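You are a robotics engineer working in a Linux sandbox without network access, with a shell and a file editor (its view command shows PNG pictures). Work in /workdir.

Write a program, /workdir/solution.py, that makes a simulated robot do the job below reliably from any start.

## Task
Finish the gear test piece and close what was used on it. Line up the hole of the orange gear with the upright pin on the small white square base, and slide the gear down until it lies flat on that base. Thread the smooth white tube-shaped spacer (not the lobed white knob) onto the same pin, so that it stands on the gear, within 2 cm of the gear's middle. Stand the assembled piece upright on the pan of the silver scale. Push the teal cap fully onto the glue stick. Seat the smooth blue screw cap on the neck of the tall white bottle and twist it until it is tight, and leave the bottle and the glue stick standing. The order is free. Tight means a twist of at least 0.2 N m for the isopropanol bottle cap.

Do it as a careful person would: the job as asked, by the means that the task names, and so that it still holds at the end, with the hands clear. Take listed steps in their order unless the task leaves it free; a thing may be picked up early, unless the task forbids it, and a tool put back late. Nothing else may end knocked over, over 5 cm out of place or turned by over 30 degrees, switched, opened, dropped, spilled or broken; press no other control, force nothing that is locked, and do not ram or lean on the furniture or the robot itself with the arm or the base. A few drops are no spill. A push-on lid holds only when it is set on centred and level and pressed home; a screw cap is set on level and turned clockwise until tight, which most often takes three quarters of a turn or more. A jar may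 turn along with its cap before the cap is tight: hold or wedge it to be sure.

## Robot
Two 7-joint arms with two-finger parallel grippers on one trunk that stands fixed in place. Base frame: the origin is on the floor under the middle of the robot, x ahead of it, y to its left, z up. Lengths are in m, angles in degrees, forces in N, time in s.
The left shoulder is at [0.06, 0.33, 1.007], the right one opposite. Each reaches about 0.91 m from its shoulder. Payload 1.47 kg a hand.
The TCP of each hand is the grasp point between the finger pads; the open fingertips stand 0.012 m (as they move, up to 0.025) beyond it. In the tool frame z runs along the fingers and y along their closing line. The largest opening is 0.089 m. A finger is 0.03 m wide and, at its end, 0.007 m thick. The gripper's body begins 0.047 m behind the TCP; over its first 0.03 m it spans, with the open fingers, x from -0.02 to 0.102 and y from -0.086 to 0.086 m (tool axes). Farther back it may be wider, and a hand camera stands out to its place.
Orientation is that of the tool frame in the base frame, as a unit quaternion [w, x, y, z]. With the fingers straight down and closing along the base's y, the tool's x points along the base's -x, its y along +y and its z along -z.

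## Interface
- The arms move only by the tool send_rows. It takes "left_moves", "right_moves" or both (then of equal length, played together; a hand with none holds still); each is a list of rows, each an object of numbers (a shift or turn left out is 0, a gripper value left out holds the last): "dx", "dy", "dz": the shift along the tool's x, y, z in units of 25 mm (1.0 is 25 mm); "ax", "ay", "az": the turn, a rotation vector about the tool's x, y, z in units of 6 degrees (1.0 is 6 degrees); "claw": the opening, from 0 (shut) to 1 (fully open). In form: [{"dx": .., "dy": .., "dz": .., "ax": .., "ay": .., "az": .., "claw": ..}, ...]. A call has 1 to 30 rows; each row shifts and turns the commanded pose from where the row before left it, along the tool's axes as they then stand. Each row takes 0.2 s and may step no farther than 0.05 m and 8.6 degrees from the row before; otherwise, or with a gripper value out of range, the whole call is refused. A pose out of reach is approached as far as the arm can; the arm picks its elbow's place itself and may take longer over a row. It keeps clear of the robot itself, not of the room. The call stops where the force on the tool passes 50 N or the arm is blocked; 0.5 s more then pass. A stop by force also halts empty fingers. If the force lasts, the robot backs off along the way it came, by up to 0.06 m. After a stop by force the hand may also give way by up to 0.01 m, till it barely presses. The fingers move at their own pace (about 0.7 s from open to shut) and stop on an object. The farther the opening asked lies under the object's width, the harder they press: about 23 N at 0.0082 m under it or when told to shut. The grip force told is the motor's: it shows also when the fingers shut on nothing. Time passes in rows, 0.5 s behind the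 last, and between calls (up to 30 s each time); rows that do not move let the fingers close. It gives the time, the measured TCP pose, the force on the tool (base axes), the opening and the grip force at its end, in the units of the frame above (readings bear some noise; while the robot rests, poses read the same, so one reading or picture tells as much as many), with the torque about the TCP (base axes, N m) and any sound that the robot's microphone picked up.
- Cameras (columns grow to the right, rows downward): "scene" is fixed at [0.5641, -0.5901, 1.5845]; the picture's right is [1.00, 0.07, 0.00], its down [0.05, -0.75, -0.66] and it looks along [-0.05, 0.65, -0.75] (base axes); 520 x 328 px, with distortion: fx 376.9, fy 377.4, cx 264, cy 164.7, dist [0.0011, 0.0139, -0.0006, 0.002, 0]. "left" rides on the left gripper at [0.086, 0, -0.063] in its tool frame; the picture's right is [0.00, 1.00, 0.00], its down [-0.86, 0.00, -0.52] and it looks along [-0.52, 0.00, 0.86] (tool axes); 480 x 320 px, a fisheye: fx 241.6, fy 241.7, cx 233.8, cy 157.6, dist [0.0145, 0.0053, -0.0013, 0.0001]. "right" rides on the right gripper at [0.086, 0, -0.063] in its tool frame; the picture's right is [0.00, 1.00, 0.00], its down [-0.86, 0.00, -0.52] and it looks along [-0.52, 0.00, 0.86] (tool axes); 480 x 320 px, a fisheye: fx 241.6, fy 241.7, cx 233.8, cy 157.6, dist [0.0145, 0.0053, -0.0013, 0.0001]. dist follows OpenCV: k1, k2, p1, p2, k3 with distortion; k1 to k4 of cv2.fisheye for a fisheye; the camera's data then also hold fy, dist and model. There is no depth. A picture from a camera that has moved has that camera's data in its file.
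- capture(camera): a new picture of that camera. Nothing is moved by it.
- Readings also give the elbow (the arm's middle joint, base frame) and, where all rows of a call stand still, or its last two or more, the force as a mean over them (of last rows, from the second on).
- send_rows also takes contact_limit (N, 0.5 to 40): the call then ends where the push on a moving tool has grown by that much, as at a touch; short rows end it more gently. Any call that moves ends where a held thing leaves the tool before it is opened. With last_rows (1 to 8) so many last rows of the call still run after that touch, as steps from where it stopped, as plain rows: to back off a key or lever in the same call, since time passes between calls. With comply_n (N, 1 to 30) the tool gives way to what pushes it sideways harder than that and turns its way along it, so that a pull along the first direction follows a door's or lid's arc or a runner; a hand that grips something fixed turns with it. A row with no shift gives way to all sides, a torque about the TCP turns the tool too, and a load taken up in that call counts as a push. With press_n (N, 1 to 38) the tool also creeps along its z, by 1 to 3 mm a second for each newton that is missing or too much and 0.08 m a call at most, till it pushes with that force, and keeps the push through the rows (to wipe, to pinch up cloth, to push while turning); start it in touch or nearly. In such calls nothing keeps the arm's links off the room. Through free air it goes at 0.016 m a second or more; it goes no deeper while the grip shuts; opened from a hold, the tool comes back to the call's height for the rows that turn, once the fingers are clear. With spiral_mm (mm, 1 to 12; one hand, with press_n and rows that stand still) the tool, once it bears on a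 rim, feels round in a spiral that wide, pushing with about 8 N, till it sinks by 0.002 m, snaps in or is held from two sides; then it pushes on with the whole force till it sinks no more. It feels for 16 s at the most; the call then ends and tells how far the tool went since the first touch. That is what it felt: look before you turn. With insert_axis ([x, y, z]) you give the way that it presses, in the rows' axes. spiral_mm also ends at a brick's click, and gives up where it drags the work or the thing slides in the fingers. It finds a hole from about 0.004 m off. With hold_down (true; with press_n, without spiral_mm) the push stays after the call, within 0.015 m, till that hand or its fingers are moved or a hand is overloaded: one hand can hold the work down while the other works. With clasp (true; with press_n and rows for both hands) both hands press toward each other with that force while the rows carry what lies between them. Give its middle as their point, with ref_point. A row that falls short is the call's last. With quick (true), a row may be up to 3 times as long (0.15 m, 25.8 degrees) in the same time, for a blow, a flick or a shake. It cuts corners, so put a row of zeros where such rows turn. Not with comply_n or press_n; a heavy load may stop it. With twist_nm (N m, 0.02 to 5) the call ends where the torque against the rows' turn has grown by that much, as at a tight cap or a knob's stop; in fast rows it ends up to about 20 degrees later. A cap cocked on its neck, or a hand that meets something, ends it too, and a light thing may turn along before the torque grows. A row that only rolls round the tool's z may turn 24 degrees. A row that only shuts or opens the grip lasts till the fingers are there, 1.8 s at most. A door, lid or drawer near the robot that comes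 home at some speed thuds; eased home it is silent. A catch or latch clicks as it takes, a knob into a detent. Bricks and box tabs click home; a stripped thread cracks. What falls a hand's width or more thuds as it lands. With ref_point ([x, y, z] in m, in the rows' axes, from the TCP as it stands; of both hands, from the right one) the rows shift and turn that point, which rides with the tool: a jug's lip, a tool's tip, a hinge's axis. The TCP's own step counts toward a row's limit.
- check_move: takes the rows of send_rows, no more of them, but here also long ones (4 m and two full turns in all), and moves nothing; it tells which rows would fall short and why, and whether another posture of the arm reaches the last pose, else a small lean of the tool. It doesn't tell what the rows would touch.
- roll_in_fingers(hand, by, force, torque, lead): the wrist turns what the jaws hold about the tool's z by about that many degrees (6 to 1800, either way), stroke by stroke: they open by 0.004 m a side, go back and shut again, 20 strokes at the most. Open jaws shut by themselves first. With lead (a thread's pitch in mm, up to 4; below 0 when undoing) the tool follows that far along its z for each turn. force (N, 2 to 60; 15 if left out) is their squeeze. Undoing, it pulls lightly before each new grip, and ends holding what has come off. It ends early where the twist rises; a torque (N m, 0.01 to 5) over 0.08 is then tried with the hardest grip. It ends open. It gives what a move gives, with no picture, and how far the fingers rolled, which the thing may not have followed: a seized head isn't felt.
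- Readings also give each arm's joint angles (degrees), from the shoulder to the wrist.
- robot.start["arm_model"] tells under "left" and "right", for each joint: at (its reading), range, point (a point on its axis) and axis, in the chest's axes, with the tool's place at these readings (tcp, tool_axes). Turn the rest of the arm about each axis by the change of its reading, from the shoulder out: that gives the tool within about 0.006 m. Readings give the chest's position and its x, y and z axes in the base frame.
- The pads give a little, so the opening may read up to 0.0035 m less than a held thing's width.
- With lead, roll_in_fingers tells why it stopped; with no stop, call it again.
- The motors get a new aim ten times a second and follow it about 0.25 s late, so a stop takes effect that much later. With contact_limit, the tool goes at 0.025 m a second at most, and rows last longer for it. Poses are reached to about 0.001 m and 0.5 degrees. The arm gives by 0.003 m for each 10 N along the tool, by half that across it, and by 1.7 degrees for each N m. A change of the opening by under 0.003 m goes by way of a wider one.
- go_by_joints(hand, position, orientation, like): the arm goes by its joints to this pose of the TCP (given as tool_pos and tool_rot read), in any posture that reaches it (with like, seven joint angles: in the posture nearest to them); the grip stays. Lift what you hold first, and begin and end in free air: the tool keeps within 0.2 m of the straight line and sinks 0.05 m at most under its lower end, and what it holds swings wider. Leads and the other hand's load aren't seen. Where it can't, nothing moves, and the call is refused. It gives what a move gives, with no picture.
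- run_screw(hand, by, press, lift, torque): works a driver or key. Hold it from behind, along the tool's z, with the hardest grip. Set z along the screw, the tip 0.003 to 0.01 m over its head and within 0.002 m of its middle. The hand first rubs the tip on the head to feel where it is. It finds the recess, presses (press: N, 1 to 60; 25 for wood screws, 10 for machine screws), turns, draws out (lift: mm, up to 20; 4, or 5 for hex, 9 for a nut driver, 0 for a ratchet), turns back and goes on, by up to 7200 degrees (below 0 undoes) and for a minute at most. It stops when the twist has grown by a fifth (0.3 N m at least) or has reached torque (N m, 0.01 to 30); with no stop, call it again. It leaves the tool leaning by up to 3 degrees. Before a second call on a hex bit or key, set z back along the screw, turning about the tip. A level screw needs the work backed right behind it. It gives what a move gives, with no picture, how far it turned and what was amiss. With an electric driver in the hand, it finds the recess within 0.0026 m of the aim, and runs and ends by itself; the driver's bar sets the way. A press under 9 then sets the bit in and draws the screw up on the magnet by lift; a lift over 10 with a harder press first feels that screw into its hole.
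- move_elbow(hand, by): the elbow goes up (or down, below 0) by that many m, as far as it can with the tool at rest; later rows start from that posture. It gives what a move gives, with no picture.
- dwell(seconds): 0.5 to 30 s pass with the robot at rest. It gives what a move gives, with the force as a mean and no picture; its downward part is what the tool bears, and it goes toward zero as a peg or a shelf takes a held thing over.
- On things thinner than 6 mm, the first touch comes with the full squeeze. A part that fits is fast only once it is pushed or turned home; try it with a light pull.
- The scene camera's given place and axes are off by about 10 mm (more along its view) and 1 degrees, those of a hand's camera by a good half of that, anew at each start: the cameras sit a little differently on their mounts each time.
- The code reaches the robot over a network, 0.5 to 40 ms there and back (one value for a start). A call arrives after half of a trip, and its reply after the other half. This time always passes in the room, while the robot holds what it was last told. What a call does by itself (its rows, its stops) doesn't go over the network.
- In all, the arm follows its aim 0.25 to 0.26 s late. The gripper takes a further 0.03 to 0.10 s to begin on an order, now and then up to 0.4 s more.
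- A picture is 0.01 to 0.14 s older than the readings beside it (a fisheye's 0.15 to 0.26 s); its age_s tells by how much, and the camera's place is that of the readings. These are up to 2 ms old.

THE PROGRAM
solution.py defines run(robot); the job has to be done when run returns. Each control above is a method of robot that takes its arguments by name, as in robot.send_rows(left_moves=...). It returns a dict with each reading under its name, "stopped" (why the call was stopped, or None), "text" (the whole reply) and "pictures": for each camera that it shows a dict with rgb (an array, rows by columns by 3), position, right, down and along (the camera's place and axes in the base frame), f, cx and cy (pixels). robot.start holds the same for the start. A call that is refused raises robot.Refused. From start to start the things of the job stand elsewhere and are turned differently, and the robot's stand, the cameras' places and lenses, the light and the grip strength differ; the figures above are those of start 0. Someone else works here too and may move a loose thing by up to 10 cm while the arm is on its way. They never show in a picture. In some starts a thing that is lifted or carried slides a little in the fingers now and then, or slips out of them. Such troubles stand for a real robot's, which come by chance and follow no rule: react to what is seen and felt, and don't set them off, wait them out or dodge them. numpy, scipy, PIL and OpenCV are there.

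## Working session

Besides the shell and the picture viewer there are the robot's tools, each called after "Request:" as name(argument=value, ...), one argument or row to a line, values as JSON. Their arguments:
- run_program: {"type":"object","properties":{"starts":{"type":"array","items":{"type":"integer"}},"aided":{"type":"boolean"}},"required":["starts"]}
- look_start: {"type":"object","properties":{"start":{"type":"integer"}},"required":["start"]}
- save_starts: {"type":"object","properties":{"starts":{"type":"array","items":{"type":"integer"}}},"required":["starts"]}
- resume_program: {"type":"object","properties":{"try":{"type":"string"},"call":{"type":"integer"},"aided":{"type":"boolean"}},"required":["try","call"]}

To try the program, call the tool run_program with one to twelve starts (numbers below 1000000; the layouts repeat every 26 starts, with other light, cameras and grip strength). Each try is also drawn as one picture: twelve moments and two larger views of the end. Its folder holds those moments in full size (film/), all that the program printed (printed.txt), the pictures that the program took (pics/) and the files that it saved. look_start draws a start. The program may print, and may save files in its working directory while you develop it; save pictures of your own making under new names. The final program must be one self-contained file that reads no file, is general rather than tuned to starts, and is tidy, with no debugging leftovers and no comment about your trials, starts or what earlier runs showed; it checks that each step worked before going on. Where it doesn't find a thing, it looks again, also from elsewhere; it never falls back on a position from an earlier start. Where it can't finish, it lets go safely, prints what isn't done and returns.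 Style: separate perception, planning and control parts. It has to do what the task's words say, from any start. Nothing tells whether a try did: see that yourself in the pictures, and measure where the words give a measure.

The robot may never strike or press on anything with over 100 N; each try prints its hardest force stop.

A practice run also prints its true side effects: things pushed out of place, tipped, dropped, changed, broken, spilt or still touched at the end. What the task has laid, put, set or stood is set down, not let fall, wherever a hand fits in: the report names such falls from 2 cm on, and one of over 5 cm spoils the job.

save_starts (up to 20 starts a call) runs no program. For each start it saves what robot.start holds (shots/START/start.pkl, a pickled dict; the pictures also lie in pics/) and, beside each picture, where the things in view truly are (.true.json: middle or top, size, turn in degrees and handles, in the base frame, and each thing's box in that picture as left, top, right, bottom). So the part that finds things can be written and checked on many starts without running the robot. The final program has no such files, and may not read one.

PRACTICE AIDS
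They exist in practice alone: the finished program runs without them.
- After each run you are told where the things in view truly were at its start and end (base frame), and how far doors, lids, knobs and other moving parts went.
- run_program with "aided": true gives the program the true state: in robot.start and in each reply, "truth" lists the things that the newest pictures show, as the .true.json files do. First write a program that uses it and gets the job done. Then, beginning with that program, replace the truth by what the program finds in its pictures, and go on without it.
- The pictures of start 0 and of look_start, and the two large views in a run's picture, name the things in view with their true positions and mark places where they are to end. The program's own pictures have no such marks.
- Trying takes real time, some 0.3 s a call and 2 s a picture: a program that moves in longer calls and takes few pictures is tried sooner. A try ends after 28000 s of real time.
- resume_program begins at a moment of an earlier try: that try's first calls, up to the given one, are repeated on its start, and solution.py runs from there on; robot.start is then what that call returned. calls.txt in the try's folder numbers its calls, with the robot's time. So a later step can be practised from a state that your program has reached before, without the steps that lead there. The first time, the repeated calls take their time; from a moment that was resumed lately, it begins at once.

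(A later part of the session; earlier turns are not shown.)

Request:
run_program(
  starts=[2061,2062,2063,2064,2065,2066,2067,2068,2069,2070,2071,2072],
)

```text
start 2061: the program ran to its end; ended at 356 s after 251 calls; force stops 0; side effects: none; picture: runs/052_start2061/film.png
truly, at the start (base frame, m): printed gear middle [0.497, 0.416, 0.768], turned 60.0 degrees; test axle foot top [0.503, 0.179, 0.767], turned 169.0 degrees; printed spacer middle [0.601, 0.244, 0.772], turned -96.0 degrees; printed test axle middle [0.503, 0.179, 0.782], turned 169.0 degrees; kitchen scale pan top [0.808, -0.05, 0.778], turned -90.0 degrees; glue stick middle [0.416, 0.241, 0.803], turned 43.0 degrees; isopropanol bottle middle [0.519, -0.059, 0.851], turned 49.0 degrees; glue stick cap middle [0.5, 0.33, 0.774], turned -90.0 degrees
truly, at the end (base frame, m): printed gear middle [0.808, -0.05, 0.794], turned 19.0 degrees; test axle foot top [0.808, -0.05, 0.785], turned 110.0 degrees; printed spacer middle [0.807, -0.05, 0.814], turned -166.0 degrees; printed test axle middle [0.808, -0.05, 0.8], turned 110.0 degrees; kitchen scale pan top [0.808, -0.05, 0.778], turned -90.0 degrees; glue stick middle [0.417, 0.24, 0.803], turned 43.0 degrees; isopropanol bottle middle [0.517, -0.059, 0.851], turned 20.0 degrees; glue stick cap middle [0.417, 0.24, 0.842], turned -100.0 degrees
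truly, parts that move: kitchen scale tare button slides from 0 (shut) to 2 (open) mm: -0 at the start, -0 to -0 on the way, -0 at the end
Done: the test piece, assembled and on the scale
Done: the cap on the glue stick
Done: the cap tight on the bottle

start 2062: the program ran to its end; ended at 343 s after 247 calls; force stops 0; side effects: none; picture: runs/052_start2062/film.png
truly, at the start (base frame, m): printed gear middle [0.368, 0.149, 0.768], turned -73.0 degrees; test axle foot top [0.491, 0.086, 0.767], turned -77.0 degrees; printed spacer middle [0.594, -0.053, 0.772], turned 18.0 degrees; printed test axle middle [0.491, 0.086, 0.782], turned -77.0 degrees; kitchen scale pan top [0.758, -0.1, 0.778], turned -90.0 degrees; glue stick middle [0.516, 0.366, 0.803], turned 64.0 degrees; isopropanol bottle middle [0.397, -0.188, 0.851], turned -21.0 degrees; isopropanol bottle cap middle [0.5, -0.2, 0.768], turned -90.0 degrees; glue stick cap middle [0.45, 0.28, 0.774], turned -90.0 degrees; kitchen scale tare button middle [0.654, -0.155, 0.779], slid to -0.0 (shut 0.0, open 0.002)
truly, at the end (base frame, m): printed gear middle [0.757, -0.099, 0.794], turned -65.0 degrees; test axle foot top [0.757, -0.099, 0.785], turned -70.0 degrees; printed spacer middle [0.758, -0.099, 0.814], turned 83.0 degrees; printed test axle middle [0.757, -0.099, 0.8], turned -70.0 degrees; kitchen scale pan top [0.758, -0.1, 0.778], turned -90.0 degrees; glue stick middle [0.517, 0.366, 0.803], turned 63.0 degrees; isopropanol bottle middle [0.4, -0.186, 0.851], turned -40.0 degrees; glue stick cap middle [0.517, 0.366, 0.842], turned -90.0 degrees; isopropanol bottle cap middle [0.4, -0.186, 0.939], turned -122.0 degrees
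truly, parts that move: kitchen scale tare button slides from 0 (shut) to 2 (open) mm: -0 at the start, -0 to -0 on the way, -0 at the end
Done: the test piece, assembled and on the scale
Done: the cap on the glue stick
Done: the cap tight on the bottle

start 2063: the program ran to its end; ended at 372 s after 262 calls; force stops 0; side effects: none; picture: runs/052_start2063/film.png
truly, at the start (base frame, m): printed gear middle [0.476, 0.055, 0.768], turned 52.0 degrees; test axle foot top [0.577, -0.087, 0.767], turned -180.0 degrees; printed spacer middle [0.444, -0.098, 0.772], turned 84.0 degrees; printed test axle middle [0.577, -0.087, 0.782], turned -180.0 degrees; kitchen scale pan top [0.758, -0.1, 0.778], turned -90.0 degrees; glue stick middle [0.356, 0.316, 0.803], turned 117.0 degrees; isopropanol bottle middle [0.421, -0.222, 0.851], turned 130.0 degrees; isopropanol bottle cap middle [0.5, -0.2, 0.768], turned -90.0 degrees; glue stick cap middle [0.45, 0.28, 0.774], turned -90.0 degrees; kitchen scale tare button middle [0.654, -0.155, 0.779], slid to -0.0 (shut 0.0, open 0.002); printed knob middle [0.66, -0.23, 0.772], turned 12.0 degrees
truly, at the end (base frame, m): printed gear middle [0.76, -0.101, 0.794], turned 99.0 degrees; test axle foot top [0.76, -0.1, 0.785], turned -160.0 degrees; printed spacer middle [0.761, -0.1, 0.814], turned 165.0 degrees; printed test axle middle [0.76, -0.1, 0.8], turned -160.0 degrees; kitchen scale pan top [0.758, -0.1, 0.778], turned -90.0 degrees; glue stick middle [0.356, 0.315, 0.803], turned 117.0 degrees; isopropanol bottle middle [0.424, -0.223, 0.851], turned 114.0 degrees; glue stick cap middle [0.356, 0.315, 0.842], turned -73.0 degrees; isopropanol bottle cap middle [0.424, -0.223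, 0.939], turned 120.0 degrees
truly, parts that move: kitchen scale tare button slides from 0 (shut) to 2 (open) mm: -0 at the start, -0 to -0 on the way, -0 at the end
Done: the test piece, assembled and on the scale
Done: the cap on the glue stick
Done: the cap tight on the bottle

start 2064: the program ran to its end; ended at 339 s after 235 calls; force stops 0; side effects: none; picture: runs/052_start2064/film.png
truly, at the start (base frame, m): printed gear middle [0.466, -0.018, 0.768], turned -25.0 degrees; test axle foot top [0.572, 0.039, 0.767], turned 95.0 degrees; printed spacer middle [0.403, 0.17, 0.772], turned -49.0 degrees; printed test axle middle [0.572, 0.039, 0.782], turned 95.0 degrees; kitchen scale pan top [0.758, -0.1, 0.778], turned -90.0 degrees; glue stick middle [0.528, 0.274, 0.803], turned 171.0 degrees; isopropanol bottle middle [0.495, -0.309, 0.851], turned 74.0 degrees; isopropanol bottle cap middle [0.5, -0.2, 0.768], turned -90.0 degrees; glue stick cap middle [0.45, 0.28, 0.774], turned -90.0 degrees; kitchen scale tare button middle [0.654, -0.155, 0.779], slid to -0.0 (shut 0.0, open 0.002); sponge middle [0.65, 0.19, 0.776]; printed knob middle [0.66, -0.23, 0.772], turned 12.0 degrees
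truly, at the end (base frame, m): printed gear middle [0.757, -0.099, 0.794], turned -39.0 degrees; test axle foot top [0.757, -0.099, 0.785], turned 110.0 degrees; printed spacer middle [0.758, -0.099, 0.814], turned -45.0 degrees; printed test axle middle [0.757, -0.099, 0.8], turned 110.0 degrees; kitchen scale pan top [0.758, -0.1, 0.778], turned -90.0 degrees; glue stick middle [0.529, 0.274, 0.803], turned 171.0 degrees; isopropanol bottle middle [0.499, -0.309, 0.851], turned 37.0 degrees; isopropanol bottle cap middle [0.499, -0.309, 0.939], turned 20.0 degrees; glue stick cap middle [0.529, 0.274, 0.842], turned -60.0 degrees
truly, parts that move: kitchen scale tare button slides from 0 (shut) to 2 (open) mm: -0 at the start, -0 to -0 on the way, -0 at the end
Done: the test piece, assembled and on the scale
Done: the cap on the glue stick
Done: the cap tight on the bottle

start 2065: the program ran to its end; ended at 336 s after 240 calls; force stops 0; side effects: none; picture: runs/052_start2065/film.png
truly, at the start (base frame, m): printed gear middle [0.525, 0.127, 0.768], turned 131.0 degrees; test axle foot top [0.394, 0.179, 0.767], turned -61.0 degrees; printed spacer middle [0.376, -0.154, 0.772], turned 91.0 degrees; printed test axle middle [0.394, 0.179, 0.782], turned -61.0 degrees; kitchen scale pan top [0.758, -0.05, 0.778], turned -90.0 degrees; glue stick middle [0.575, 0.388, 0.803], turned 87.0 degrees; isopropanol bottle middle [0.561, -0.014, 0.851], turned -143.0 degrees; isopropanol bottle cap middle [0.5, -0.15, 0.768], turned -90.0 degrees; glue stick cap middle [0.45, 0.33, 0.774], turned -90.0 degrees
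truly, at the end (base frame, m): printed gear middle [0.755, -0.049, 0.794], turned 129.0 degrees; test axle foot top [0.757, -0.05, 0.785], turned -70.0 degrees; printed spacer middle [0.756, -0.05, 0.814], turned 123.0 degrees; printed test axle middle [0.757, -0.05, 0.8], turned -70.0 degrees; kitchen scale pan top [0.758, -0.05, 0.778], turned -90.0 degrees; glue stick middle [0.576, 0.389, 0.803], turned 87.0 degrees; isopropanol bottle middle [0.564, -0.014, 0.851], turned -160.0 degrees; glue stick cap middle [0.576, 0.389, 0.842], turned -80.0 degrees
truly, parts that move: kitchen scale tare button slides from 0 (shut) to 2 (open) mm: -0 at the start, -0 to -0 on the way, -0 at the end
Done: the test piece, assembled and on the scale
Done: the cap on the glue stick
Done: the cap tight on the bottle

start 2066: the program ran to its end; ended at 339 s after 240 calls; force stops 0; side effects: none; picture: runs/052_start2066/film.png
truly, at the start (base frame, m): printed gear middle [0.409, 0.099, 0.768], turned -30.0 degrees; test axle foot top [0.537, 0.051, 0.767], turned 148.0 degrees; printed spacer middle [0.43, -0.047, 0.772], turned -50.0 degrees; printed test axle middle [0.537, 0.051, 0.782], turned 148.0 degrees; kitchen scale pan top [0.758, -0.05, 0.778], turned -90.0 degrees; glue stick middle [0.49, 0.249, 0.803], turned 175.0 degrees; isopropanol bottle middle [0.468, -0.273, 0.851], turned -134.0 degrees; glue stick cap middle [0.45, 0.33, 0.774], turned -90.0 degrees; isopropanol bottle cap middle [0.5, -0.15, 0.768], turned -90.0 degrees
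truly, at the end (base frame, m): printed gear middle [0.756, -0.049, 0.794], turned -61.0 degrees; test axle foot top [0.757, -0.05, 0.785], turned 110.0 degrees; printed spacer middle [0.756, -0.051, 0.814], turned -89.0 degrees; printed test axle middle [0.757, -0.05, 0.8], turned 110.0 degrees; kitchen scale pan top [0.758, -0.05, 0.778], turned -90.0 degrees; glue stick middle [0.491, 0.249, 0.803], turned 175.0 degrees; isopropanol bottle middle [0.47, -0.273, 0.851], turned -176.0 degrees; isopropanol bottle cap middle [0.47, -0.273, 0.938], turned 29.0 degrees; glue stick cap middle [0.491, 0.249, 0.842], turned -80.0 degrees
truly, parts that move: kitchen scale tare button slides from 0 (shut) to 2 (open) mm: -0 at the start, -0 to -0 on the way, -0 at the end
Done: the test piece, assembled and on the scale
Done: the cap on the glue stick
Done: the cap tight on the bottle

start 2067: the program ran to its end; ended at 338 s after 245 calls; force stops 0; side effects: none; picture: runs/052_start2067/film.png
truly, at the start (base frame, m): printed gear middle [0.361, 0.372, 0.768], turned -99.0 degrees; test axle foot top [0.412, 0.011, 0.767], turned -147.0 degrees; printed spacer middle [0.504, 0.091, 0.772], turned -138.0 degrees; printed test axle middle [0.412, 0.011, 0.782], turned -147.0 degrees; kitchen scale pan top [0.758, -0.1, 0.778], turned -90.0 degrees; glue stick middle [0.434, 0.465, 0.803], turned -13.0 degrees; isopropanol bottle middle [0.582, -0.308, 0.851], turned 96.0 degrees; glue stick cap middle [0.45, 0.28, 0.774], turned -90.0 degrees; sponge middle [0.65, 0.19, 0.776]; isopropanol bottle cap middle [0.5, -0.2, 0.768], turned -90.0 degrees; usb stick middle [0.625, 0.34, 0.764], turned -70.0 degrees; kitchen scale tare button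 middle [0.654, -0.155, 0.779], slid to -0.0 (shut 0.0, open 0.002)
truly, at the end (base frame, m): printed gear middle [0.757, -0.1, 0.794], turned -156.0 degrees; test axle foot top [0.758, -0.099, 0.785], turned -160.0 degrees; printed spacer middle [0.757, -0.098, 0.814], turned -161.0 degrees; printed test axle middle [0.758, -0.099, 0.8], turned -160.0 degrees; kitchen scale pan top [0.758, -0.1, 0.778], turned -90.0 degrees; glue stick middle [0.435, 0.466, 0.803], turned -13.0 degrees; isopropanol bottle middle [0.585, -0.307, 0.851], turned 77.0 degrees; glue stick cap middle [0.435, 0.466, 0.842], turned -59.0 degrees; isopropanol bottle cap middle [0.585, -0.307, 0.939], turned -22.0 degrees
truly, parts that move: kitchen scale tare button slides from 0 (shut) to 2 (open) mm: -0 at the start, -0 to -0 on the way, -0 at the end; filament dryer key slides from 0 (shut) to 3 (open) mm: -0 at the start, -0 to -0 on the way, -0 at the end
Done: the test piece, assembled and on the scale
Done: the cap on the glue stick
Done: the cap tight on the bottle

start 2068: the program ran to its end; ended at 338 s after 246 calls; force stops 0; side effects: none; picture: runs/052_start2068/film.png
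truly, at the start (base frame, m): printed gear middle [0.546, 0.399, 0.768], turned -155.0 degrees; test axle foot top [0.555, 0.106, 0.767], turned -146.0 degrees; printed spacer middle [0.441, 0.02, 0.772], turned 153.0 degrees; printed test axle middle [0.555, 0.106, 0.782], turned -146.0 degrees; kitchen scale pan top [0.758, -0.05, 0.778], turned -90.0 degrees; glue stick middle [0.424, 0.419, 0.803], turned 65.0 degrees; isopropanol bottle middle [0.37, -0.098, 0.851], turned -2.0 degrees; isopropanol bottle cap middle [0.5, -0.15, 0.768], turned -90.0 degrees; glue stick cap middle [0.45, 0.33, 0.774], turned -90.0 degrees
truly, at the end (base frame, m): printed gear middle [0.756, -0.049, 0.794], turned 164.0 degrees; test axle foot top [0.757, -0.05, 0.785], turned -160.0 degrees; printed spacer middle [0.757, -0.049, 0.814], turned 160.0 degrees; printed test axle middle [0.757, -0.05, 0.8], turned -160.0 degrees; kitchen scale pan top [0.758, -0.05, 0.778], turned -90.0 degrees; glue stick middle [0.425, 0.419, 0.803], turned 65.0 degrees; isopropanol bottle middle [0.373, -0.097, 0.851], turned -16.0 degrees; glue stick cap middle [0.425, 0.419, 0.842], turned -150.0 degrees
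truly, parts that move: kitchen scale tare button slides from 0 (shut) to 2 (open) mm: -0 at the start, -0 to -0 on the way, -0 at the end
Done: the test piece, assembled and on the scale
Done: the cap on the glue stick
Done: the cap tight on the bottle

start 2069: the program ran to its end; ended at 327 s after 236 calls; force stops 0; side effects: none; picture: runs/052_start2069/film.png
truly, at the start (base frame, m): printed gear middle [0.352, 0.137, 0.768], turned 175.0 degrees; test axle foot top [0.5, 0.002, 0.767], turned 51.0 degrees; printed spacer middle [0.526, 0.123, 0.772], turned 110.0 degrees; printed test axle middle [0.5, 0.002, 0.782], turned 51.0 degrees; kitchen scale pan top [0.708, -0.1, 0.778], turned -90.0 degrees; glue stick middle [0.471, 0.218, 0.803], turned -157.0 degrees; isopropanol bottle middle [0.332, -0.16, 0.851], turned 65.0 degrees; isopropanol bottle cap middle [0.45, -0.2, 0.768], turned -90.0 degrees; glue stick cap middle [0.4, 0.28, 0.774], turned -90.0 degrees; kitchen scale tare button middle [0.604, -0.155, 0.779], slid to -0.0 (shut 0.0, open 0.002); sponge middle [0.6, 0.19, 0.776]; usb stick middle [0.575, 0.34, 0.764], turned -70.0 degrees; printed knob middle [0.61, -0.23, 0.772], turned 12.0 degrees; kitchen scale middle [0.69, -0.1, 0.769], turned -90.0 degrees
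truly, at the end (base frame, m): printed gear middle [0.706, -0.098, 0.794], turned 138.0 degrees; test axle foot top [0.706, -0.1, 0.785], turned 20.0 degrees; printed spacer middle [0.706, -0.098, 0.814], turned 38.0 degrees; printed test axle middle [0.706, -0.1, 0.8], turned 20.0 degrees; kitchen scale pan top [0.708, -0.1, 0.778], turned -90.0 degrees; glue stick middle [0.472, 0.218, 0.803], turned -157.0 degrees; isopropanol bottle middle [0.335, -0.162, 0.851], turned 44.0 degrees; isopropanol bottle cap middle [0.335, -0.162, 0.939], turned -105.0 degrees; sanding block middle [0.585, 0.52, 0.775], turned -95.0 degrees
truly, parts that move: kitchen scale tare button slides from 0 (shut) to 2 (open) mm: -0 at the start, -0 to -0 on the way, -0 at the end
Done: the test piece, assembled and on the scale
Done: the cap on the glue stick
Done: the cap tight on the bottle

start 2070: the program ran to its end; ended at 372 s after 256 calls; force stops 0; side effects: none; picture: runs/052_start2070/film.png
truly, at the start (base frame, m): printed gear middle [0.521, 0.274, 0.768], turned 30.0 degrees; test axle foot top [0.464, 0.141, 0.767], turned 7.0 degrees; printed spacer middle [0.446, -0.13, 0.772], turned -112.0 degrees; printed test axle middle [0.464, 0.141, 0.782], turned 7.0 degrees; kitchen scale pan top [0.758, -0.05, 0.778], turned -90.0 degrees; glue stick middle [0.438, 0.389, 0.803], turned 107.0 degrees; isopropanol bottle middle [0.442, 0.05, 0.851], turned 105.0 degrees; glue stick cap middle [0.45, 0.33, 0.774], turned -90.0 degrees; isopropanol bottle cap middle [0.5, -0.15, 0.768], turned -90.0 degrees; kitchen scale tare button middle [0.654, -0.105, 0.779], slid to -0.0 (shut 0.0, open 0.002); usb stick middle [0.625, 0.39, 0.764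], turned -70.0 degrees; printed knob middle [0.66, -0.18, 0.772], turned 12.0 degrees; sponge middle [0.65, 0.24, 0.776]
truly, at the end (base frame, m): printed gear middle [0.756, -0.049, 0.794], turned 61.0 degrees; test axle foot top [0.756, -0.049, 0.785], turned 20.0 degrees; printed spacer middle [0.755, -0.049, 0.814], turned -28.0 degrees; printed test axle middle [0.756, -0.049, 0.8], turned 20.0 degrees; kitchen scale pan top [0.758, -0.05, 0.778], turned -90.0 degrees; glue stick middle [0.44, 0.39, 0.803], turned 107.0 degrees; isopropanol bottle middle [0.524, 0.001, 0.851], turned 71.0 degrees; glue stick cap middle [0.44, 0.39, 0.842], turned 1.0 degrees
truly, parts that move: kitchen scale tare button slides from 0 (shut) to 2 (open) mm: -0 at the start, -0 to -0 on the way, -0 at the end
Done: the test piece, assembled and on the scale
Done: the cap on the glue stick
Done: the cap tight on the bottle

start 2071: the program ran to its end; ended at 350 s after 247 calls; force stops 0; side effects: none; picture: runs/052_start2071/film.png
truly, at the start (base frame, m): printed gear middle [0.532, 0.328, 0.768], turned 103.0 degrees; test axle foot top [0.462, 0.15, 0.767], turned 178.0 degrees; printed spacer middle [0.369, -0.029, 0.772], turned -120.0 degrees; printed test axle middle [0.462, 0.15, 0.782], turned 178.0 degrees; kitchen scale pan top [0.758, -0.1, 0.778], turned -90.0 degrees; glue stick middle [0.543, 0.024, 0.803], turned -130.0 degrees; isopropanol bottle middle [0.406, -0.249, 0.851], turned -146.0 degrees; glue stick cap middle [0.45, 0.28, 0.774], turned -90.0 degrees; sponge middle [0.65, 0.19, 0.776]; usb stick middle [0.625, 0.34, 0.764], turned -70.0 degrees; isopropanol bottle cap middle [0.5, -0.2, 0.768], turned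 -90.0 degrees; peeled brim middle [0.735, 0.235, 0.76], turned -162.0 degrees
truly, at the end (base frame, m): printed gear middle [0.758, -0.099, 0.794], turned -11.0 degrees; test axle foot top [0.757, -0.099, 0.785], turned 110.0 degrees; printed spacer middle [0.758, -0.099, 0.814], turned -178.0 degrees; printed test axle middle [0.757, -0.099, 0.8], turned 110.0 degrees; kitchen scale pan top [0.758, -0.1, 0.778], turned -90.0 degrees; glue stick middle [0.544, 0.023, 0.803], turned -130.0 degrees; isopropanol bottle middle [0.406, -0.251, 0.851], turned -169.0 degrees; isopropanol bottle cap middle [0.406, -0.251, 0.939], turned 103.0 degrees
truly, parts that move: kitchen scale tare button slides from 0 (shut) to 2 (open) mm: -0 at the start, -0 to -0 on the way, -0 at the end
Done: the test piece, assembled and on the scale
Done: the cap on the glue stick
Done: the cap tight on the bottle

start 2072: the program ran to its end; ended at 324 s after 236 calls; force stops 0; side effects: none; picture: runs/052_start2072/film.png
truly, at the start (base frame, m): printed gear middle [0.616, -0.031, 0.768], turned -146.0 degrees; test axle foot top [0.632, -0.164, 0.767], turned -176.0 degrees; printed spacer middle [0.459, 0.153, 0.772], turned -39.0 degrees; printed test axle middle [0.632, -0.164, 0.782], turned -176.0 degrees; kitchen scale pan top [0.808, -0.15, 0.778], turned -90.0 degrees; glue stick middle [0.611, 0.316, 0.803], turned 26.0 degrees; isopropanol bottle middle [0.447, -0.075, 0.851], turned 45.0 degrees; glue stick cap middle [0.5, 0.23, 0.774], turned -90.0 degrees
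truly, at the end (base frame, m): printed gear middle [0.806, -0.149, 0.794], turned -156.0 degrees; test axle foot top [0.807, -0.15, 0.785], turned -170.0 degrees; printed spacer middle [0.806, -0.15, 0.814], turned -84.0 degrees; printed test axle middle [0.807, -0.15, 0.8], turned -170.0 degrees; kitchen scale pan top [0.808, -0.15, 0.778], turned -90.0 degrees; glue stick middle [0.612, 0.315, 0.803], turned 26.0 degrees; isopropanol bottle middle [0.449, -0.077, 0.851], turned 37.0 degrees
truly, parts that move: kitchen scale tare button slides from 0 (shut) to 2 (open) mm: -0 at the start, -0 to -0 on the way, -0 at the end
Done: the test piece, assembled and on the scale
Done: the cap on the glue stick
Done: the cap tight on the bottle
```

```bash
cd /workdir; cp solution.py /tmp/solution_v2d.py
```

```text
(no output)
```

Request:
run_program(
  starts=[530001,530002,530003,530004,530005,530006,530007,530008,530009,530010,530011,530012],
)

```text
start 530001: the program ran to its end; ended at 327 s after 238 calls; force stops 0; side effects: none; picture: runs/053_start530001/film.png
truly, at the start (base frame, m): printed gear middle [0.532, 0.328, 0.768], turned 103.0 degrees; test axle foot top [0.462, 0.15, 0.767], turned 178.0 degrees; printed spacer middle [0.369, -0.029, 0.772], turned -120.0 degrees; printed test axle middle [0.462, 0.15, 0.782], turned 178.0 degrees; kitchen scale pan top [0.758, -0.1, 0.778], turned -90.0 degrees; glue stick middle [0.543, 0.024, 0.803], turned -130.0 degrees; isopropanol bottle middle [0.406, -0.249, 0.851], turned -146.0 degrees; glue stick cap middle [0.45, 0.28, 0.774], turned -90.0 degrees; sponge middle [0.65, 0.19, 0.776]; isopropanol bottle cap middle [0.5, -0.2, 0.768], turned -90.0 degrees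; usb stick middle [0.625, 0.34, 0.764], turned -70.0 degrees
truly, at the end (base frame, m): printed gear middle [0.756, -0.099, 0.794], turned -11.0 degrees; test axle foot top [0.757, -0.099, 0.785], turned 110.0 degrees; printed spacer middle [0.757, -0.1, 0.814], turned -178.0 degrees; printed test axle middle [0.757, -0.099, 0.8], turned 110.0 degrees; kitchen scale pan top [0.758, -0.1, 0.778], turned -90.0 degrees; glue stick middle [0.543, 0.023, 0.803], turned -129.0 degrees; isopropanol bottle middle [0.409, -0.248, 0.851], turned 165.0 degrees; isopropanol bottle cap middle [0.409, -0.248, 0.939], turned 72.0 degrees
truly, parts that move: kitchen scale tare button slides from 0 (shut) to 2 (open) mm: -0 at the start, -0 to -0 on the way, -0 at the end
Done: the test piece, assembled and on the scale
Done: the cap on the glue stick
Done: the cap tight on the bottle

start 530002: the program ran to its end; ended at 327 s after 247 calls; force stops 0; side effects: none; picture: runs/053_start530002/film.png
truly, at the start (base frame, m): printed gear middle [0.616, -0.031, 0.768], turned -146.0 degrees; test axle foot top [0.632, -0.164, 0.767], turned -176.0 degrees; printed spacer middle [0.459, 0.153, 0.772], turned -39.0 degrees; printed test axle middle [0.632, -0.164, 0.782], turned -176.0 degrees; kitchen scale pan top [0.808, -0.15, 0.778], turned -90.0 degrees; glue stick middle [0.611, 0.316, 0.803], turned 26.0 degrees; isopropanol bottle middle [0.447, -0.075, 0.851], turned 45.0 degrees; glue stick cap middle [0.5, 0.23, 0.774], turned -90.0 degrees; isopropanol bottle cap middle [0.55, -0.25, 0.768], turned -90.0 degrees
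truly, at the end (base frame, m): printed gear middle [0.807, -0.15, 0.794], turned -157.0 degrees; test axle foot top [0.807, -0.15, 0.785], turned -170.0 degrees; printed spacer middle [0.807, -0.15, 0.814], turned -84.0 degrees; printed test axle middle [0.807, -0.15, 0.8], turned -170.0 degrees; kitchen scale pan top [0.808, -0.15, 0.778], turned -90.0 degrees; glue stick middle [0.612, 0.316, 0.803], turned 26.0 degrees; isopropanol bottle middle [0.448, -0.073, 0.851], turned 27.0 degrees
truly, parts that move: kitchen scale tare button slides from 0 (shut) to 2 (open) mm: -0 at the start, -0 to -0 on the way, -0 at the end
Done: the test piece, assembled and on the scale
Done: the cap on the glue stick
Done: the cap tight on the bottle

start 530003: the program ran to its end; ended at 318 s after 238 calls; force stops 0; side effects: none; picture: runs/053_start530003/film.png
truly, at the start (base frame, m): printed gear middle [0.369, 0.283, 0.768], turned -134.0 degrees; test axle foot top [0.555, 0.054, 0.767], turned -22.0 degrees; printed spacer middle [0.513, -0.033, 0.772], turned 158.0 degrees; printed test axle middle [0.555, 0.054, 0.782], turned -22.0 degrees; kitchen scale pan top [0.758, -0.1, 0.778], turned -90.0 degrees; glue stick middle [0.55, 0.294, 0.803], turned -168.0 degrees; isopropanol bottle middle [0.476, -0.342, 0.851], turned 68.0 degrees; glue stick cap middle [0.45, 0.28, 0.774], turned -90.0 degrees; isopropanol bottle cap middle [0.5, -0.2, 0.768], turned -90.0 degrees
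truly, at the end (base frame, m): printed gear middle [0.758, -0.102, 0.794], turned 159.0 degrees; test axle foot top [0.758, -0.101, 0.785], turned -71.0 degrees; printed spacer middle [0.758, -0.101, 0.814], turned 109.0 degrees; printed test axle middle [0.758, -0.101, 0.8], turned -71.0 degrees; kitchen scale pan top [0.758, -0.1, 0.778], turned -90.0 degrees; glue stick middle [0.551, 0.294, 0.803], turned -168.0 degrees; isopropanol bottle middle [0.478, -0.342, 0.851], turned 52.0 degrees; isopropanol bottle cap middle [0.478, -0.342, 0.939], turned 3.0 degrees; glue stick cap middle [0.551, 0.294, 0.842], turned -60.0 degrees
truly, parts that move: kitchen scale tare button slides from 0 (shut) to 2 (open) mm: -0 at the start, -0 to -0 on the way, -0 at the end
Done: the test piece, assembled and on the scale
Done: the cap on the glue stick
Done: the cap tight on the bottle

start 530004: the program ran to its end; ended at 355 s after 270 calls; force stops 0; side effects: none; picture: runs/053_start530004/film.png
truly, at the start (base frame, m): printed gear middle [0.325, 0.109, 0.768], turned -71.0 degrees; test axle foot top [0.483, 0.3, 0.767], turned -4.0 degrees; printed spacer middle [0.462, 0.167, 0.772], turned 102.0 degrees; printed test axle middle [0.483, 0.3, 0.782], turned -4.0 degrees; kitchen scale pan top [0.708, -0.1, 0.778], turned -90.0 degrees; glue stick middle [0.478, 0.474, 0.803], turned -96.0 degrees; isopropanol bottle middle [0.523, -0.168, 0.851], turned 81.0 degrees; glue stick cap middle [0.4, 0.28, 0.774], turned -90.0 degrees; isopropanol bottle cap middle [0.45, -0.2, 0.768], turned -90.0 degrees; kitchen scale tare button middle [0.604, -0.155, 0.779], slid to -0.0 (shut 0.0, open 0.002); usb stick middle [0.575, 0.34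, 0.764], turned -70.0 degrees; printed knob middle [0.61, -0.23, 0.772], turned 12.0 degrees; sponge middle [0.6, 0.19, 0.776]; kitchen scale middle [0.69, -0.1, 0.769], turned -90.0 degrees
truly, at the end (base frame, m): printed gear middle [0.691, -0.099, 0.794], turned -60.0 degrees; test axle foot top [0.69, -0.1, 0.785], turned -30.0 degrees; printed spacer middle [0.691, -0.099, 0.814], turned 94.0 degrees; printed test axle middle [0.69, -0.1, 0.8], turned -30.0 degrees; kitchen scale pan top [0.708, -0.1, 0.778], turned -90.0 degrees; glue stick middle [0.479, 0.474, 0.803], turned -96.0 degrees; isopropanol bottle middle [0.527, -0.168, 0.851], turned 72.0 degrees; glue stick cap middle [0.479, 0.474, 0.842], turned -60.0 degrees; sanding block middle [0.585, 0.52, 0.775], turned -95.0 degrees
truly, parts that move: kitchen scale tare button slides from 0 (shut) to 2 (open) mm: -0 at the start, -0 to -0 on the way, -0 at the end
Done: the test piece, assembled and on the scale
Done: the cap on the glue stick
Done: the cap tight on the bottle

start 530005: the program ran to its end; ended at 363 s after 272 calls; force stops 0; side effects: none; picture: runs/053_start530005/film.png
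truly, at the start (base frame, m): printed gear middle [0.484, 0.293, 0.768], turned 81.0 degrees; test axle foot top [0.599, 0.287, 0.767], turned 14.0 degrees; printed spacer middle [0.621, 0.157, 0.772], turned -154.0 degrees; printed test axle middle [0.599, 0.287, 0.782], turned 14.0 degrees; kitchen scale pan top [0.808, -0.15, 0.778], turned -90.0 degrees; glue stick middle [0.626, 0.061, 0.803], turned 91.0 degrees; isopropanol bottle middle [0.584, -0.364, 0.851], turned 103.0 degrees; glue stick cap middle [0.5, 0.23, 0.774], turned -90.0 degrees; isopropanol bottle cap middle [0.55, -0.25, 0.768], turned -90.0 degrees
truly, at the end (base frame, m): printed gear middle [0.798, -0.15, 0.794], turned 125.0 degrees; test axle foot top [0.798, -0.15, 0.785], turned 10.0 degrees; printed spacer middle [0.796, -0.151, 0.814], turned 174.0 degrees; printed test axle middle [0.798, -0.15, 0.8], turned 10.0 degrees; kitchen scale pan top [0.808, -0.15, 0.778], turned -90.0 degrees; glue stick middle [0.628, 0.061, 0.803], turned 91.0 degrees; isopropanol bottle middle [0.589, -0.365, 0.851], turned 71.0 degrees; isopropanol bottle cap middle [0.589, -0.365, 0.939], turned 7.0 degrees
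truly, parts that move: kitchen scale tare button slides from 0 (shut) to 2 (open) mm: -0 at the start, -0 to -0 on the way, -0 at the end; filament dryer key slides from 0 (shut) to 3 (open) mm: -0 at the start, -0 to -0 on the way, -0 at the end
Trouble: the move was stopped: stopped in row 12 (left hand): the held thing left the tool; the commanded pose is now the measured one
Done: the test piece, assembled and on the scale
Done: the cap on the glue stick
Done: the cap tight on the bottle

start 530006: the program ran to its end; ended at 480 s after 339 calls; force stops 0; side effects: none; picture: runs/053_start530006/film.png
truly, at the start (base frame, m): printed gear middle [0.452, 0.188, 0.768], turned 68.0 degrees; test axle foot top [0.54, 0.051, 0.767], turned 125.0 degrees; printed spacer middle [0.459, 0.003, 0.772], turned 67.0 degrees; printed test axle middle [0.54, 0.051, 0.782], turned 125.0 degrees; kitchen scale pan top [0.708, -0.1, 0.778], turned -90.0 degrees; glue stick middle [0.339, 0.339, 0.803], turned 121.0 degrees; isopropanol bottle middle [0.372, 0.028, 0.851], turned -45.0 degrees; glue stick cap middle [0.4, 0.28, 0.774], turned -90.0 degrees; isopropanol bottle cap middle [0.45, -0.2, 0.768], turned -90.0 degrees; usb stick middle [0.575, 0.34, 0.764], turned -70.0 degrees; sponge middle [0.6, 0.19, 0.776]; kitchen scale tare button middle [0.604, -0.155, 0.779], slid to -0.0 (shut 0.0, open 0.002); printed knob middle [0.61, -0.23, 0.772], turned 12.0 degrees
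truly, at the end (base frame, m): printed gear middle [0.708, -0.1, 0.794], turned -65.0 degrees; test axle foot top [0.708, -0.1, 0.785], turned 20.0 degrees; printed spacer middle [0.708, -0.099, 0.814], turned 7.0 degrees; printed test axle middle [0.708, -0.1, 0.8], turned 20.0 degrees; kitchen scale pan top [0.708, -0.1, 0.778], turned -90.0 degrees; glue stick middle [0.34, 0.339, 0.803], turned 121.0 degrees; isopropanol bottle middle [0.37, 0.028, 0.851], turned -71.0 degrees; glue stick cap middle [0.34, 0.339, 0.842], turned -51.0 degrees
truly, parts that move: kitchen scale tare button slides from 0 (shut) to 2 (open) mm: -0 at the start, -0 to -0 on the way, -0 at the end
Trouble: the right hand cannot get at the spacer
Trouble: the left hand fell short of its aim
Trouble: the move was stopped: stopped in row 7 (right hand): the held thing left the tool; the commanded pose is now the measured one
Done: the test piece, assembled and on the scale
Done: the cap on the glue stick
Done: the cap tight on the bottle

start 530007: the program ran to its end; ended at 324 s after 241 calls; force stops 0; side effects: none; picture: runs/053_start530007/film.png
truly, at the start (base frame, m): printed gear middle [0.45, 0.057, 0.768], turned 75.0 degrees; test axle foot top [0.556, -0.045, 0.767], turned 68.0 degrees; printed spacer middle [0.406, 0.191, 0.772], turned 102.0 degrees; printed test axle middle [0.556, -0.045, 0.782], turned 68.0 degrees; kitchen scale pan top [0.758, -0.1, 0.778], turned -90.0 degrees; glue stick middle [0.552, 0.18, 0.803], turned 55.0 degrees; isopropanol bottle middle [0.587, -0.303, 0.851], turned 85.0 degrees; glue stick cap middle [0.45, 0.28, 0.774], turned -90.0 degrees; isopropanol bottle cap middle [0.5, -0.2, 0.768],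 turned -90.0 degrees
truly, at the end (base frame, m): printed gear middle [0.758, -0.102, 0.794], turned 120.0 degrees; test axle foot top [0.758, -0.101, 0.785], turned 110.0 degrees; printed spacer middle [0.757, -0.1, 0.814], turned 134.0 degrees; printed test axle middle [0.758, -0.101, 0.8], turned 110.0 degrees; kitchen scale pan top [0.758, -0.1, 0.778], turned -90.0 degrees; glue stick middle [0.553, 0.18, 0.803], turned 55.0 degrees; isopropanol bottle middle [0.59, -0.302, 0.851], turned 75.0 degrees; isopropanol bottle cap middle [0.59, -0.302, 0.939], turned -14.0 degrees
truly, parts that move: kitchen scale tare button slides from 0 (shut) to 2 (open) mm: -0 at the start, -0 to -0 on the way, -0 at the end; filament dryer key slides from 0 (shut) to 3 (open) mm: -0 at the start, -0 to -0 on the way, -0 at the end
Done: the test piece, assembled and on the scale
Done: the cap on the glue stick
Done: the cap tight on the bottle

start 530008: the program ran to its end; ended at 333 s after 245 calls; force stops 0; side effects: none; picture: runs/053_start530008/film.png
truly, at the start (base frame, m): printed gear middle [0.415, 0.16, 0.768], turned -82.0 degrees; test axle foot top [0.576, 0.025, 0.767], turned 32.0 degrees; printed spacer middle [0.478, 0.14, 0.772], turned -41.0 degrees; printed test axle middle [0.576, 0.025, 0.782], turned 32.0 degrees; kitchen scale pan top [0.758, -0.15, 0.778], turned -90.0 degrees; glue stick middle [0.527, 0.128, 0.803], turned -164.0 degrees; isopropanol bottle middle [0.48, -0.064, 0.851], turned -7.0 degrees; glue stick cap middle [0.45, 0.23, 0.774], turned -90.0 degrees; usb stick middle [0.625, 0.29, 0.764], turned -70.0 degrees; sponge middle [0.65, 0.14, 0.776]; isopropanol bottle cap middle [0.5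, -0.25, 0.768], turned -90.0 degrees
truly, at the end (base frame, m): printed gear middle [0.749, -0.15, 0.794], turned -115.0 degrees; test axle foot top [0.749, -0.15, 0.785], turned 100.0 degrees; printed spacer middle [0.749, -0.149, 0.814], turned 137.0 degrees; printed test axle middle [0.749, -0.15, 0.8], turned 100.0 degrees; kitchen scale pan top [0.758, -0.15, 0.778], turned -90.0 degrees; glue stick middle [0.527, 0.127, 0.803], turned -164.0 degrees; isopropanol bottle middle [0.484, -0.065, 0.851], turned -26.0 degrees
truly, parts that move: kitchen scale tare button slides from 0 (shut) to 2 (open) mm: -0 at the start, -0 to -0 on the way, -0 at the end
Done: the test piece, assembled and on the scale
Done: the cap on the glue stick
Done: the cap tight on the bottle

start 530009: the program ran to its end; ended at 400 s after 313 calls; force stops 0; side effects: none; picture: runs/053_start530009/film.png
truly, at the start (base frame, m): printed gear middle [0.414, -0.057, 0.768], turned 134.0 degrees; test axle foot top [0.49, 0.09, 0.767], turned 7.0 degrees; printed spacer middle [0.508, -0.151, 0.772], turned -19.0 degrees; printed test axle middle [0.49, 0.09, 0.782], turned 7.0 degrees; kitchen scale pan top [0.708, -0.1, 0.778], turned -90.0 degrees; glue stick middle [0.323, 0.285, 0.803], turned 1.0 degrees; isopropanol bottle middle [0.365, -0.158, 0.851], turned 69.0 degrees; isopropanol bottle cap middle [0.45, -0.2, 0.768], turned -90.0 degrees; kitchen scale tare button middle [0.604, -0.155, 0.779], slid to -0.0 (shut 0.0, open 0.002); glue stick cap middle [0.4, 0.28, 0.774], turned -90.0 degrees; printed knob middle [0.61, -0.23, 0.772], turned 12.0 degrees
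truly, at the end (base frame, m): printed gear middle [0.711, -0.101, 0.794], turned -98.0 degrees; test axle foot top [0.71, -0.1, 0.785], turned 20.0 degrees; printed spacer middle [0.711, -0.102, 0.814], turned 159.0 degrees; printed test axle middle [0.71, -0.1, 0.8], turned 20.0 degrees; kitchen scale pan top [0.708, -0.1, 0.778], turned -90.0 degrees; glue stick middle [0.325, 0.284, 0.803], turned 1.0 degrees; isopropanol bottle middle [0.365, -0.158, 0.851], turned 48.0 degrees; glue stick cap middle [0.325, 0.284, 0.842], turned -112.0 degrees; isopropanol bottle cap middle [0.365, -0.158, 0.939], turned -24.0 degrees; sanding block middle [0.585, 0.52, 0.775], turned -95.0 degrees
truly, parts that move: kitchen scale tare button slides from 0 (shut) to 2 (open) mm: -0 at the start, -0 to -0 on the way, -0 at the end
Trouble: the right hand met something on its way down
Done: the test piece, assembled and on the scale
Done: the cap on the glue stick
Done: the cap tight on the bottle

start 530010: the program ran to its end; ended at 344 s after 253 calls; force stops 0; side effects: none; picture: runs/053_start530010/film.png
truly, at the start (base frame, m): printed gear middle [0.572, 0.132, 0.768], turned 91.0 degrees; test axle foot top [0.624, -0.076, 0.767], turned -74.0 degrees; printed spacer middle [0.447, 0.176, 0.772], turned 162.0 degrees; printed test axle middle [0.624, -0.076, 0.782], turned -74.0 degrees; kitchen scale pan top [0.808, -0.1, 0.778], turned -90.0 degrees; glue stick middle [0.413, 0.102, 0.803], turned 135.0 degrees; isopropanol bottle middle [0.587, -0.285, 0.851], turned 164.0 degrees; isopropanol bottle cap middle [0.55, -0.2, 0.768], turned -90.0 degrees; glue stick cap middle [0.5, 0.28, 0.774], turned -90.0 degrees; kitchen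 scale tare button middle [0.704, -0.155, 0.779], slid to -0.0 (shut 0.0, open 0.002)
truly, at the end (base frame, m): printed gear middle [0.789, -0.1, 0.794], turned 112.0 degrees; test axle foot top [0.789, -0.1, 0.785], turned -70.0 degrees; printed spacer middle [0.789, -0.1, 0.814], turned -123.0 degrees; printed test axle middle [0.789, -0.1, 0.8], turned -70.0 degrees; kitchen scale pan top [0.808, -0.1, 0.778], turned -90.0 degrees; glue stick middle [0.415, 0.102, 0.803], turned 135.0 degrees; isopropanol bottle middle [0.591, -0.286, 0.851], turned 151.0 degrees; isopropanol bottle cap middle [0.591, -0.286, 0.939], turned 16.0 degrees
truly, parts that move: kitchen scale tare button slides from 0 (shut) to 2 (open) mm: -0 at the start, -0 to -0 on the way, -0 at the end; filament dryer key slides from 0 (shut) to 3 (open) mm: -0 at the start, -0 to -0 on the way, -0 at the end
Done: the test piece, assembled and on the scale
Done: the cap on the glue stick
Done: the cap tight on the bottle

start 530011: the program ran to its end; ended at 360 s after 264 calls; force stops 0; side effects: none; picture: runs/053_start530011/film.png
truly, at the start (base frame, m): printed gear middle [0.515, 0.195, 0.768], turned -104.0 degrees; test axle foot top [0.578, -0.022, 0.767], turned 98.0 degrees; printed spacer middle [0.372, -0.197, 0.772], turned 132.0 degrees; printed test axle middle [0.578, -0.022, 0.782], turned 98.0 degrees; kitchen scale pan top [0.758, -0.1, 0.778], turned -90.0 degrees; glue stick middle [0.414, 0.387, 0.803], turned -96.0 degrees; isopropanol bottle middle [0.454, 0.068, 0.851], turned 177.0 degrees; glue stick cap middle [0.45, 0.28, 0.774], turned -90.0 degrees; isopropanol bottle cap middle [0.5, -0.2, 0.768], turned -90.0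 degrees
truly, at the end (base frame, m): printed gear middle [0.76, -0.098, 0.794], turned -51.0 degrees; test axle foot top [0.759, -0.099, 0.785], turned 110.0 degrees; printed spacer middle [0.759, -0.099, 0.814], turned 118.0 degrees; printed test axle middle [0.759, -0.099, 0.8], turned 110.0 degrees; kitchen scale pan top [0.758, -0.1, 0.778], turned -90.0 degrees; glue stick middle [0.414, 0.387, 0.803], turned -96.0 degrees; isopropanol bottle middle [0.454, 0.068, 0.851], turned 159.0 degrees; glue stick cap middle [0.414, 0.387, 0.842], turned -70.0 degrees
truly, parts that move: kitchen scale tare button slides from 0 (shut) to 2 (open) mm: -0 at the start, -0 to -0 on the way, -0 at the end
Trouble: the spacer is not where it should be
Done: the test piece, assembled and on the scale
Done: the cap on the glue stick
Done: the cap tight on the bottle

start 530012: the program ran to its end; ended at 341 s after 252 calls; force stops 0; side effects: none; picture: runs/053_start530012/film.png
truly, at the start (base frame, m): printed gear middle [0.42, 0.335, 0.768], turned 47.0 degrees; test axle foot top [0.517, 0.055, 0.767], turned -71.0 degrees; printed spacer middle [0.475, 0.171, 0.772], turned 0.0 degrees; printed test axle middle [0.517, 0.055, 0.782], turned -71.0 degrees; kitchen scale pan top [0.758, -0.15, 0.778], turned -90.0 degrees; glue stick middle [0.557, 0.437, 0.803], turned -30.0 degrees; isopropanol bottle middle [0.516, -0.122, 0.851], turned -15.0 degrees; glue stick cap middle [0.45, 0.23, 0.774], turned -90.0 degrees; isopropanol bottle cap middle [0.5, -0.25, 0.768], turned -90.0 degrees; kitchen scale tare button middle [0.654, -0.205, 0.779], slid to -0.0 (shut 0.0, open 0.002); sponge middle [0.65, 0.14, 0.776]
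truly, at the end (base frame, m): printed gear middle [0.749, -0.148, 0.794], turned 7.0 degrees; test axle foot top [0.748, -0.148, 0.785], turned -81.0 degrees; printed spacer middle [0.749, -0.147, 0.814], turned 10.0 degrees; printed test axle middle [0.748, -0.148, 0.8], turned -81.0 degrees; kitchen scale pan top [0.758, -0.15, 0.778], turned -90.0 degrees; glue stick middle [0.558, 0.437, 0.803], turned -29.0 degrees; isopropanol bottle middle [0.52, -0.124, 0.851], turned -31.0 degrees; glue stick cap middle [0.558, 0.437, 0.842], turned -70.0 degrees
truly, parts that move: kitchen scale tare button slides from 0 (shut) to 2 (open) mm: -0 at the start, -0 to -0 on the way, -0 at the end
Done: the test piece, assembled and on the scale
Done: the cap on the glue stick
Done: the cap tight on the bottle
```

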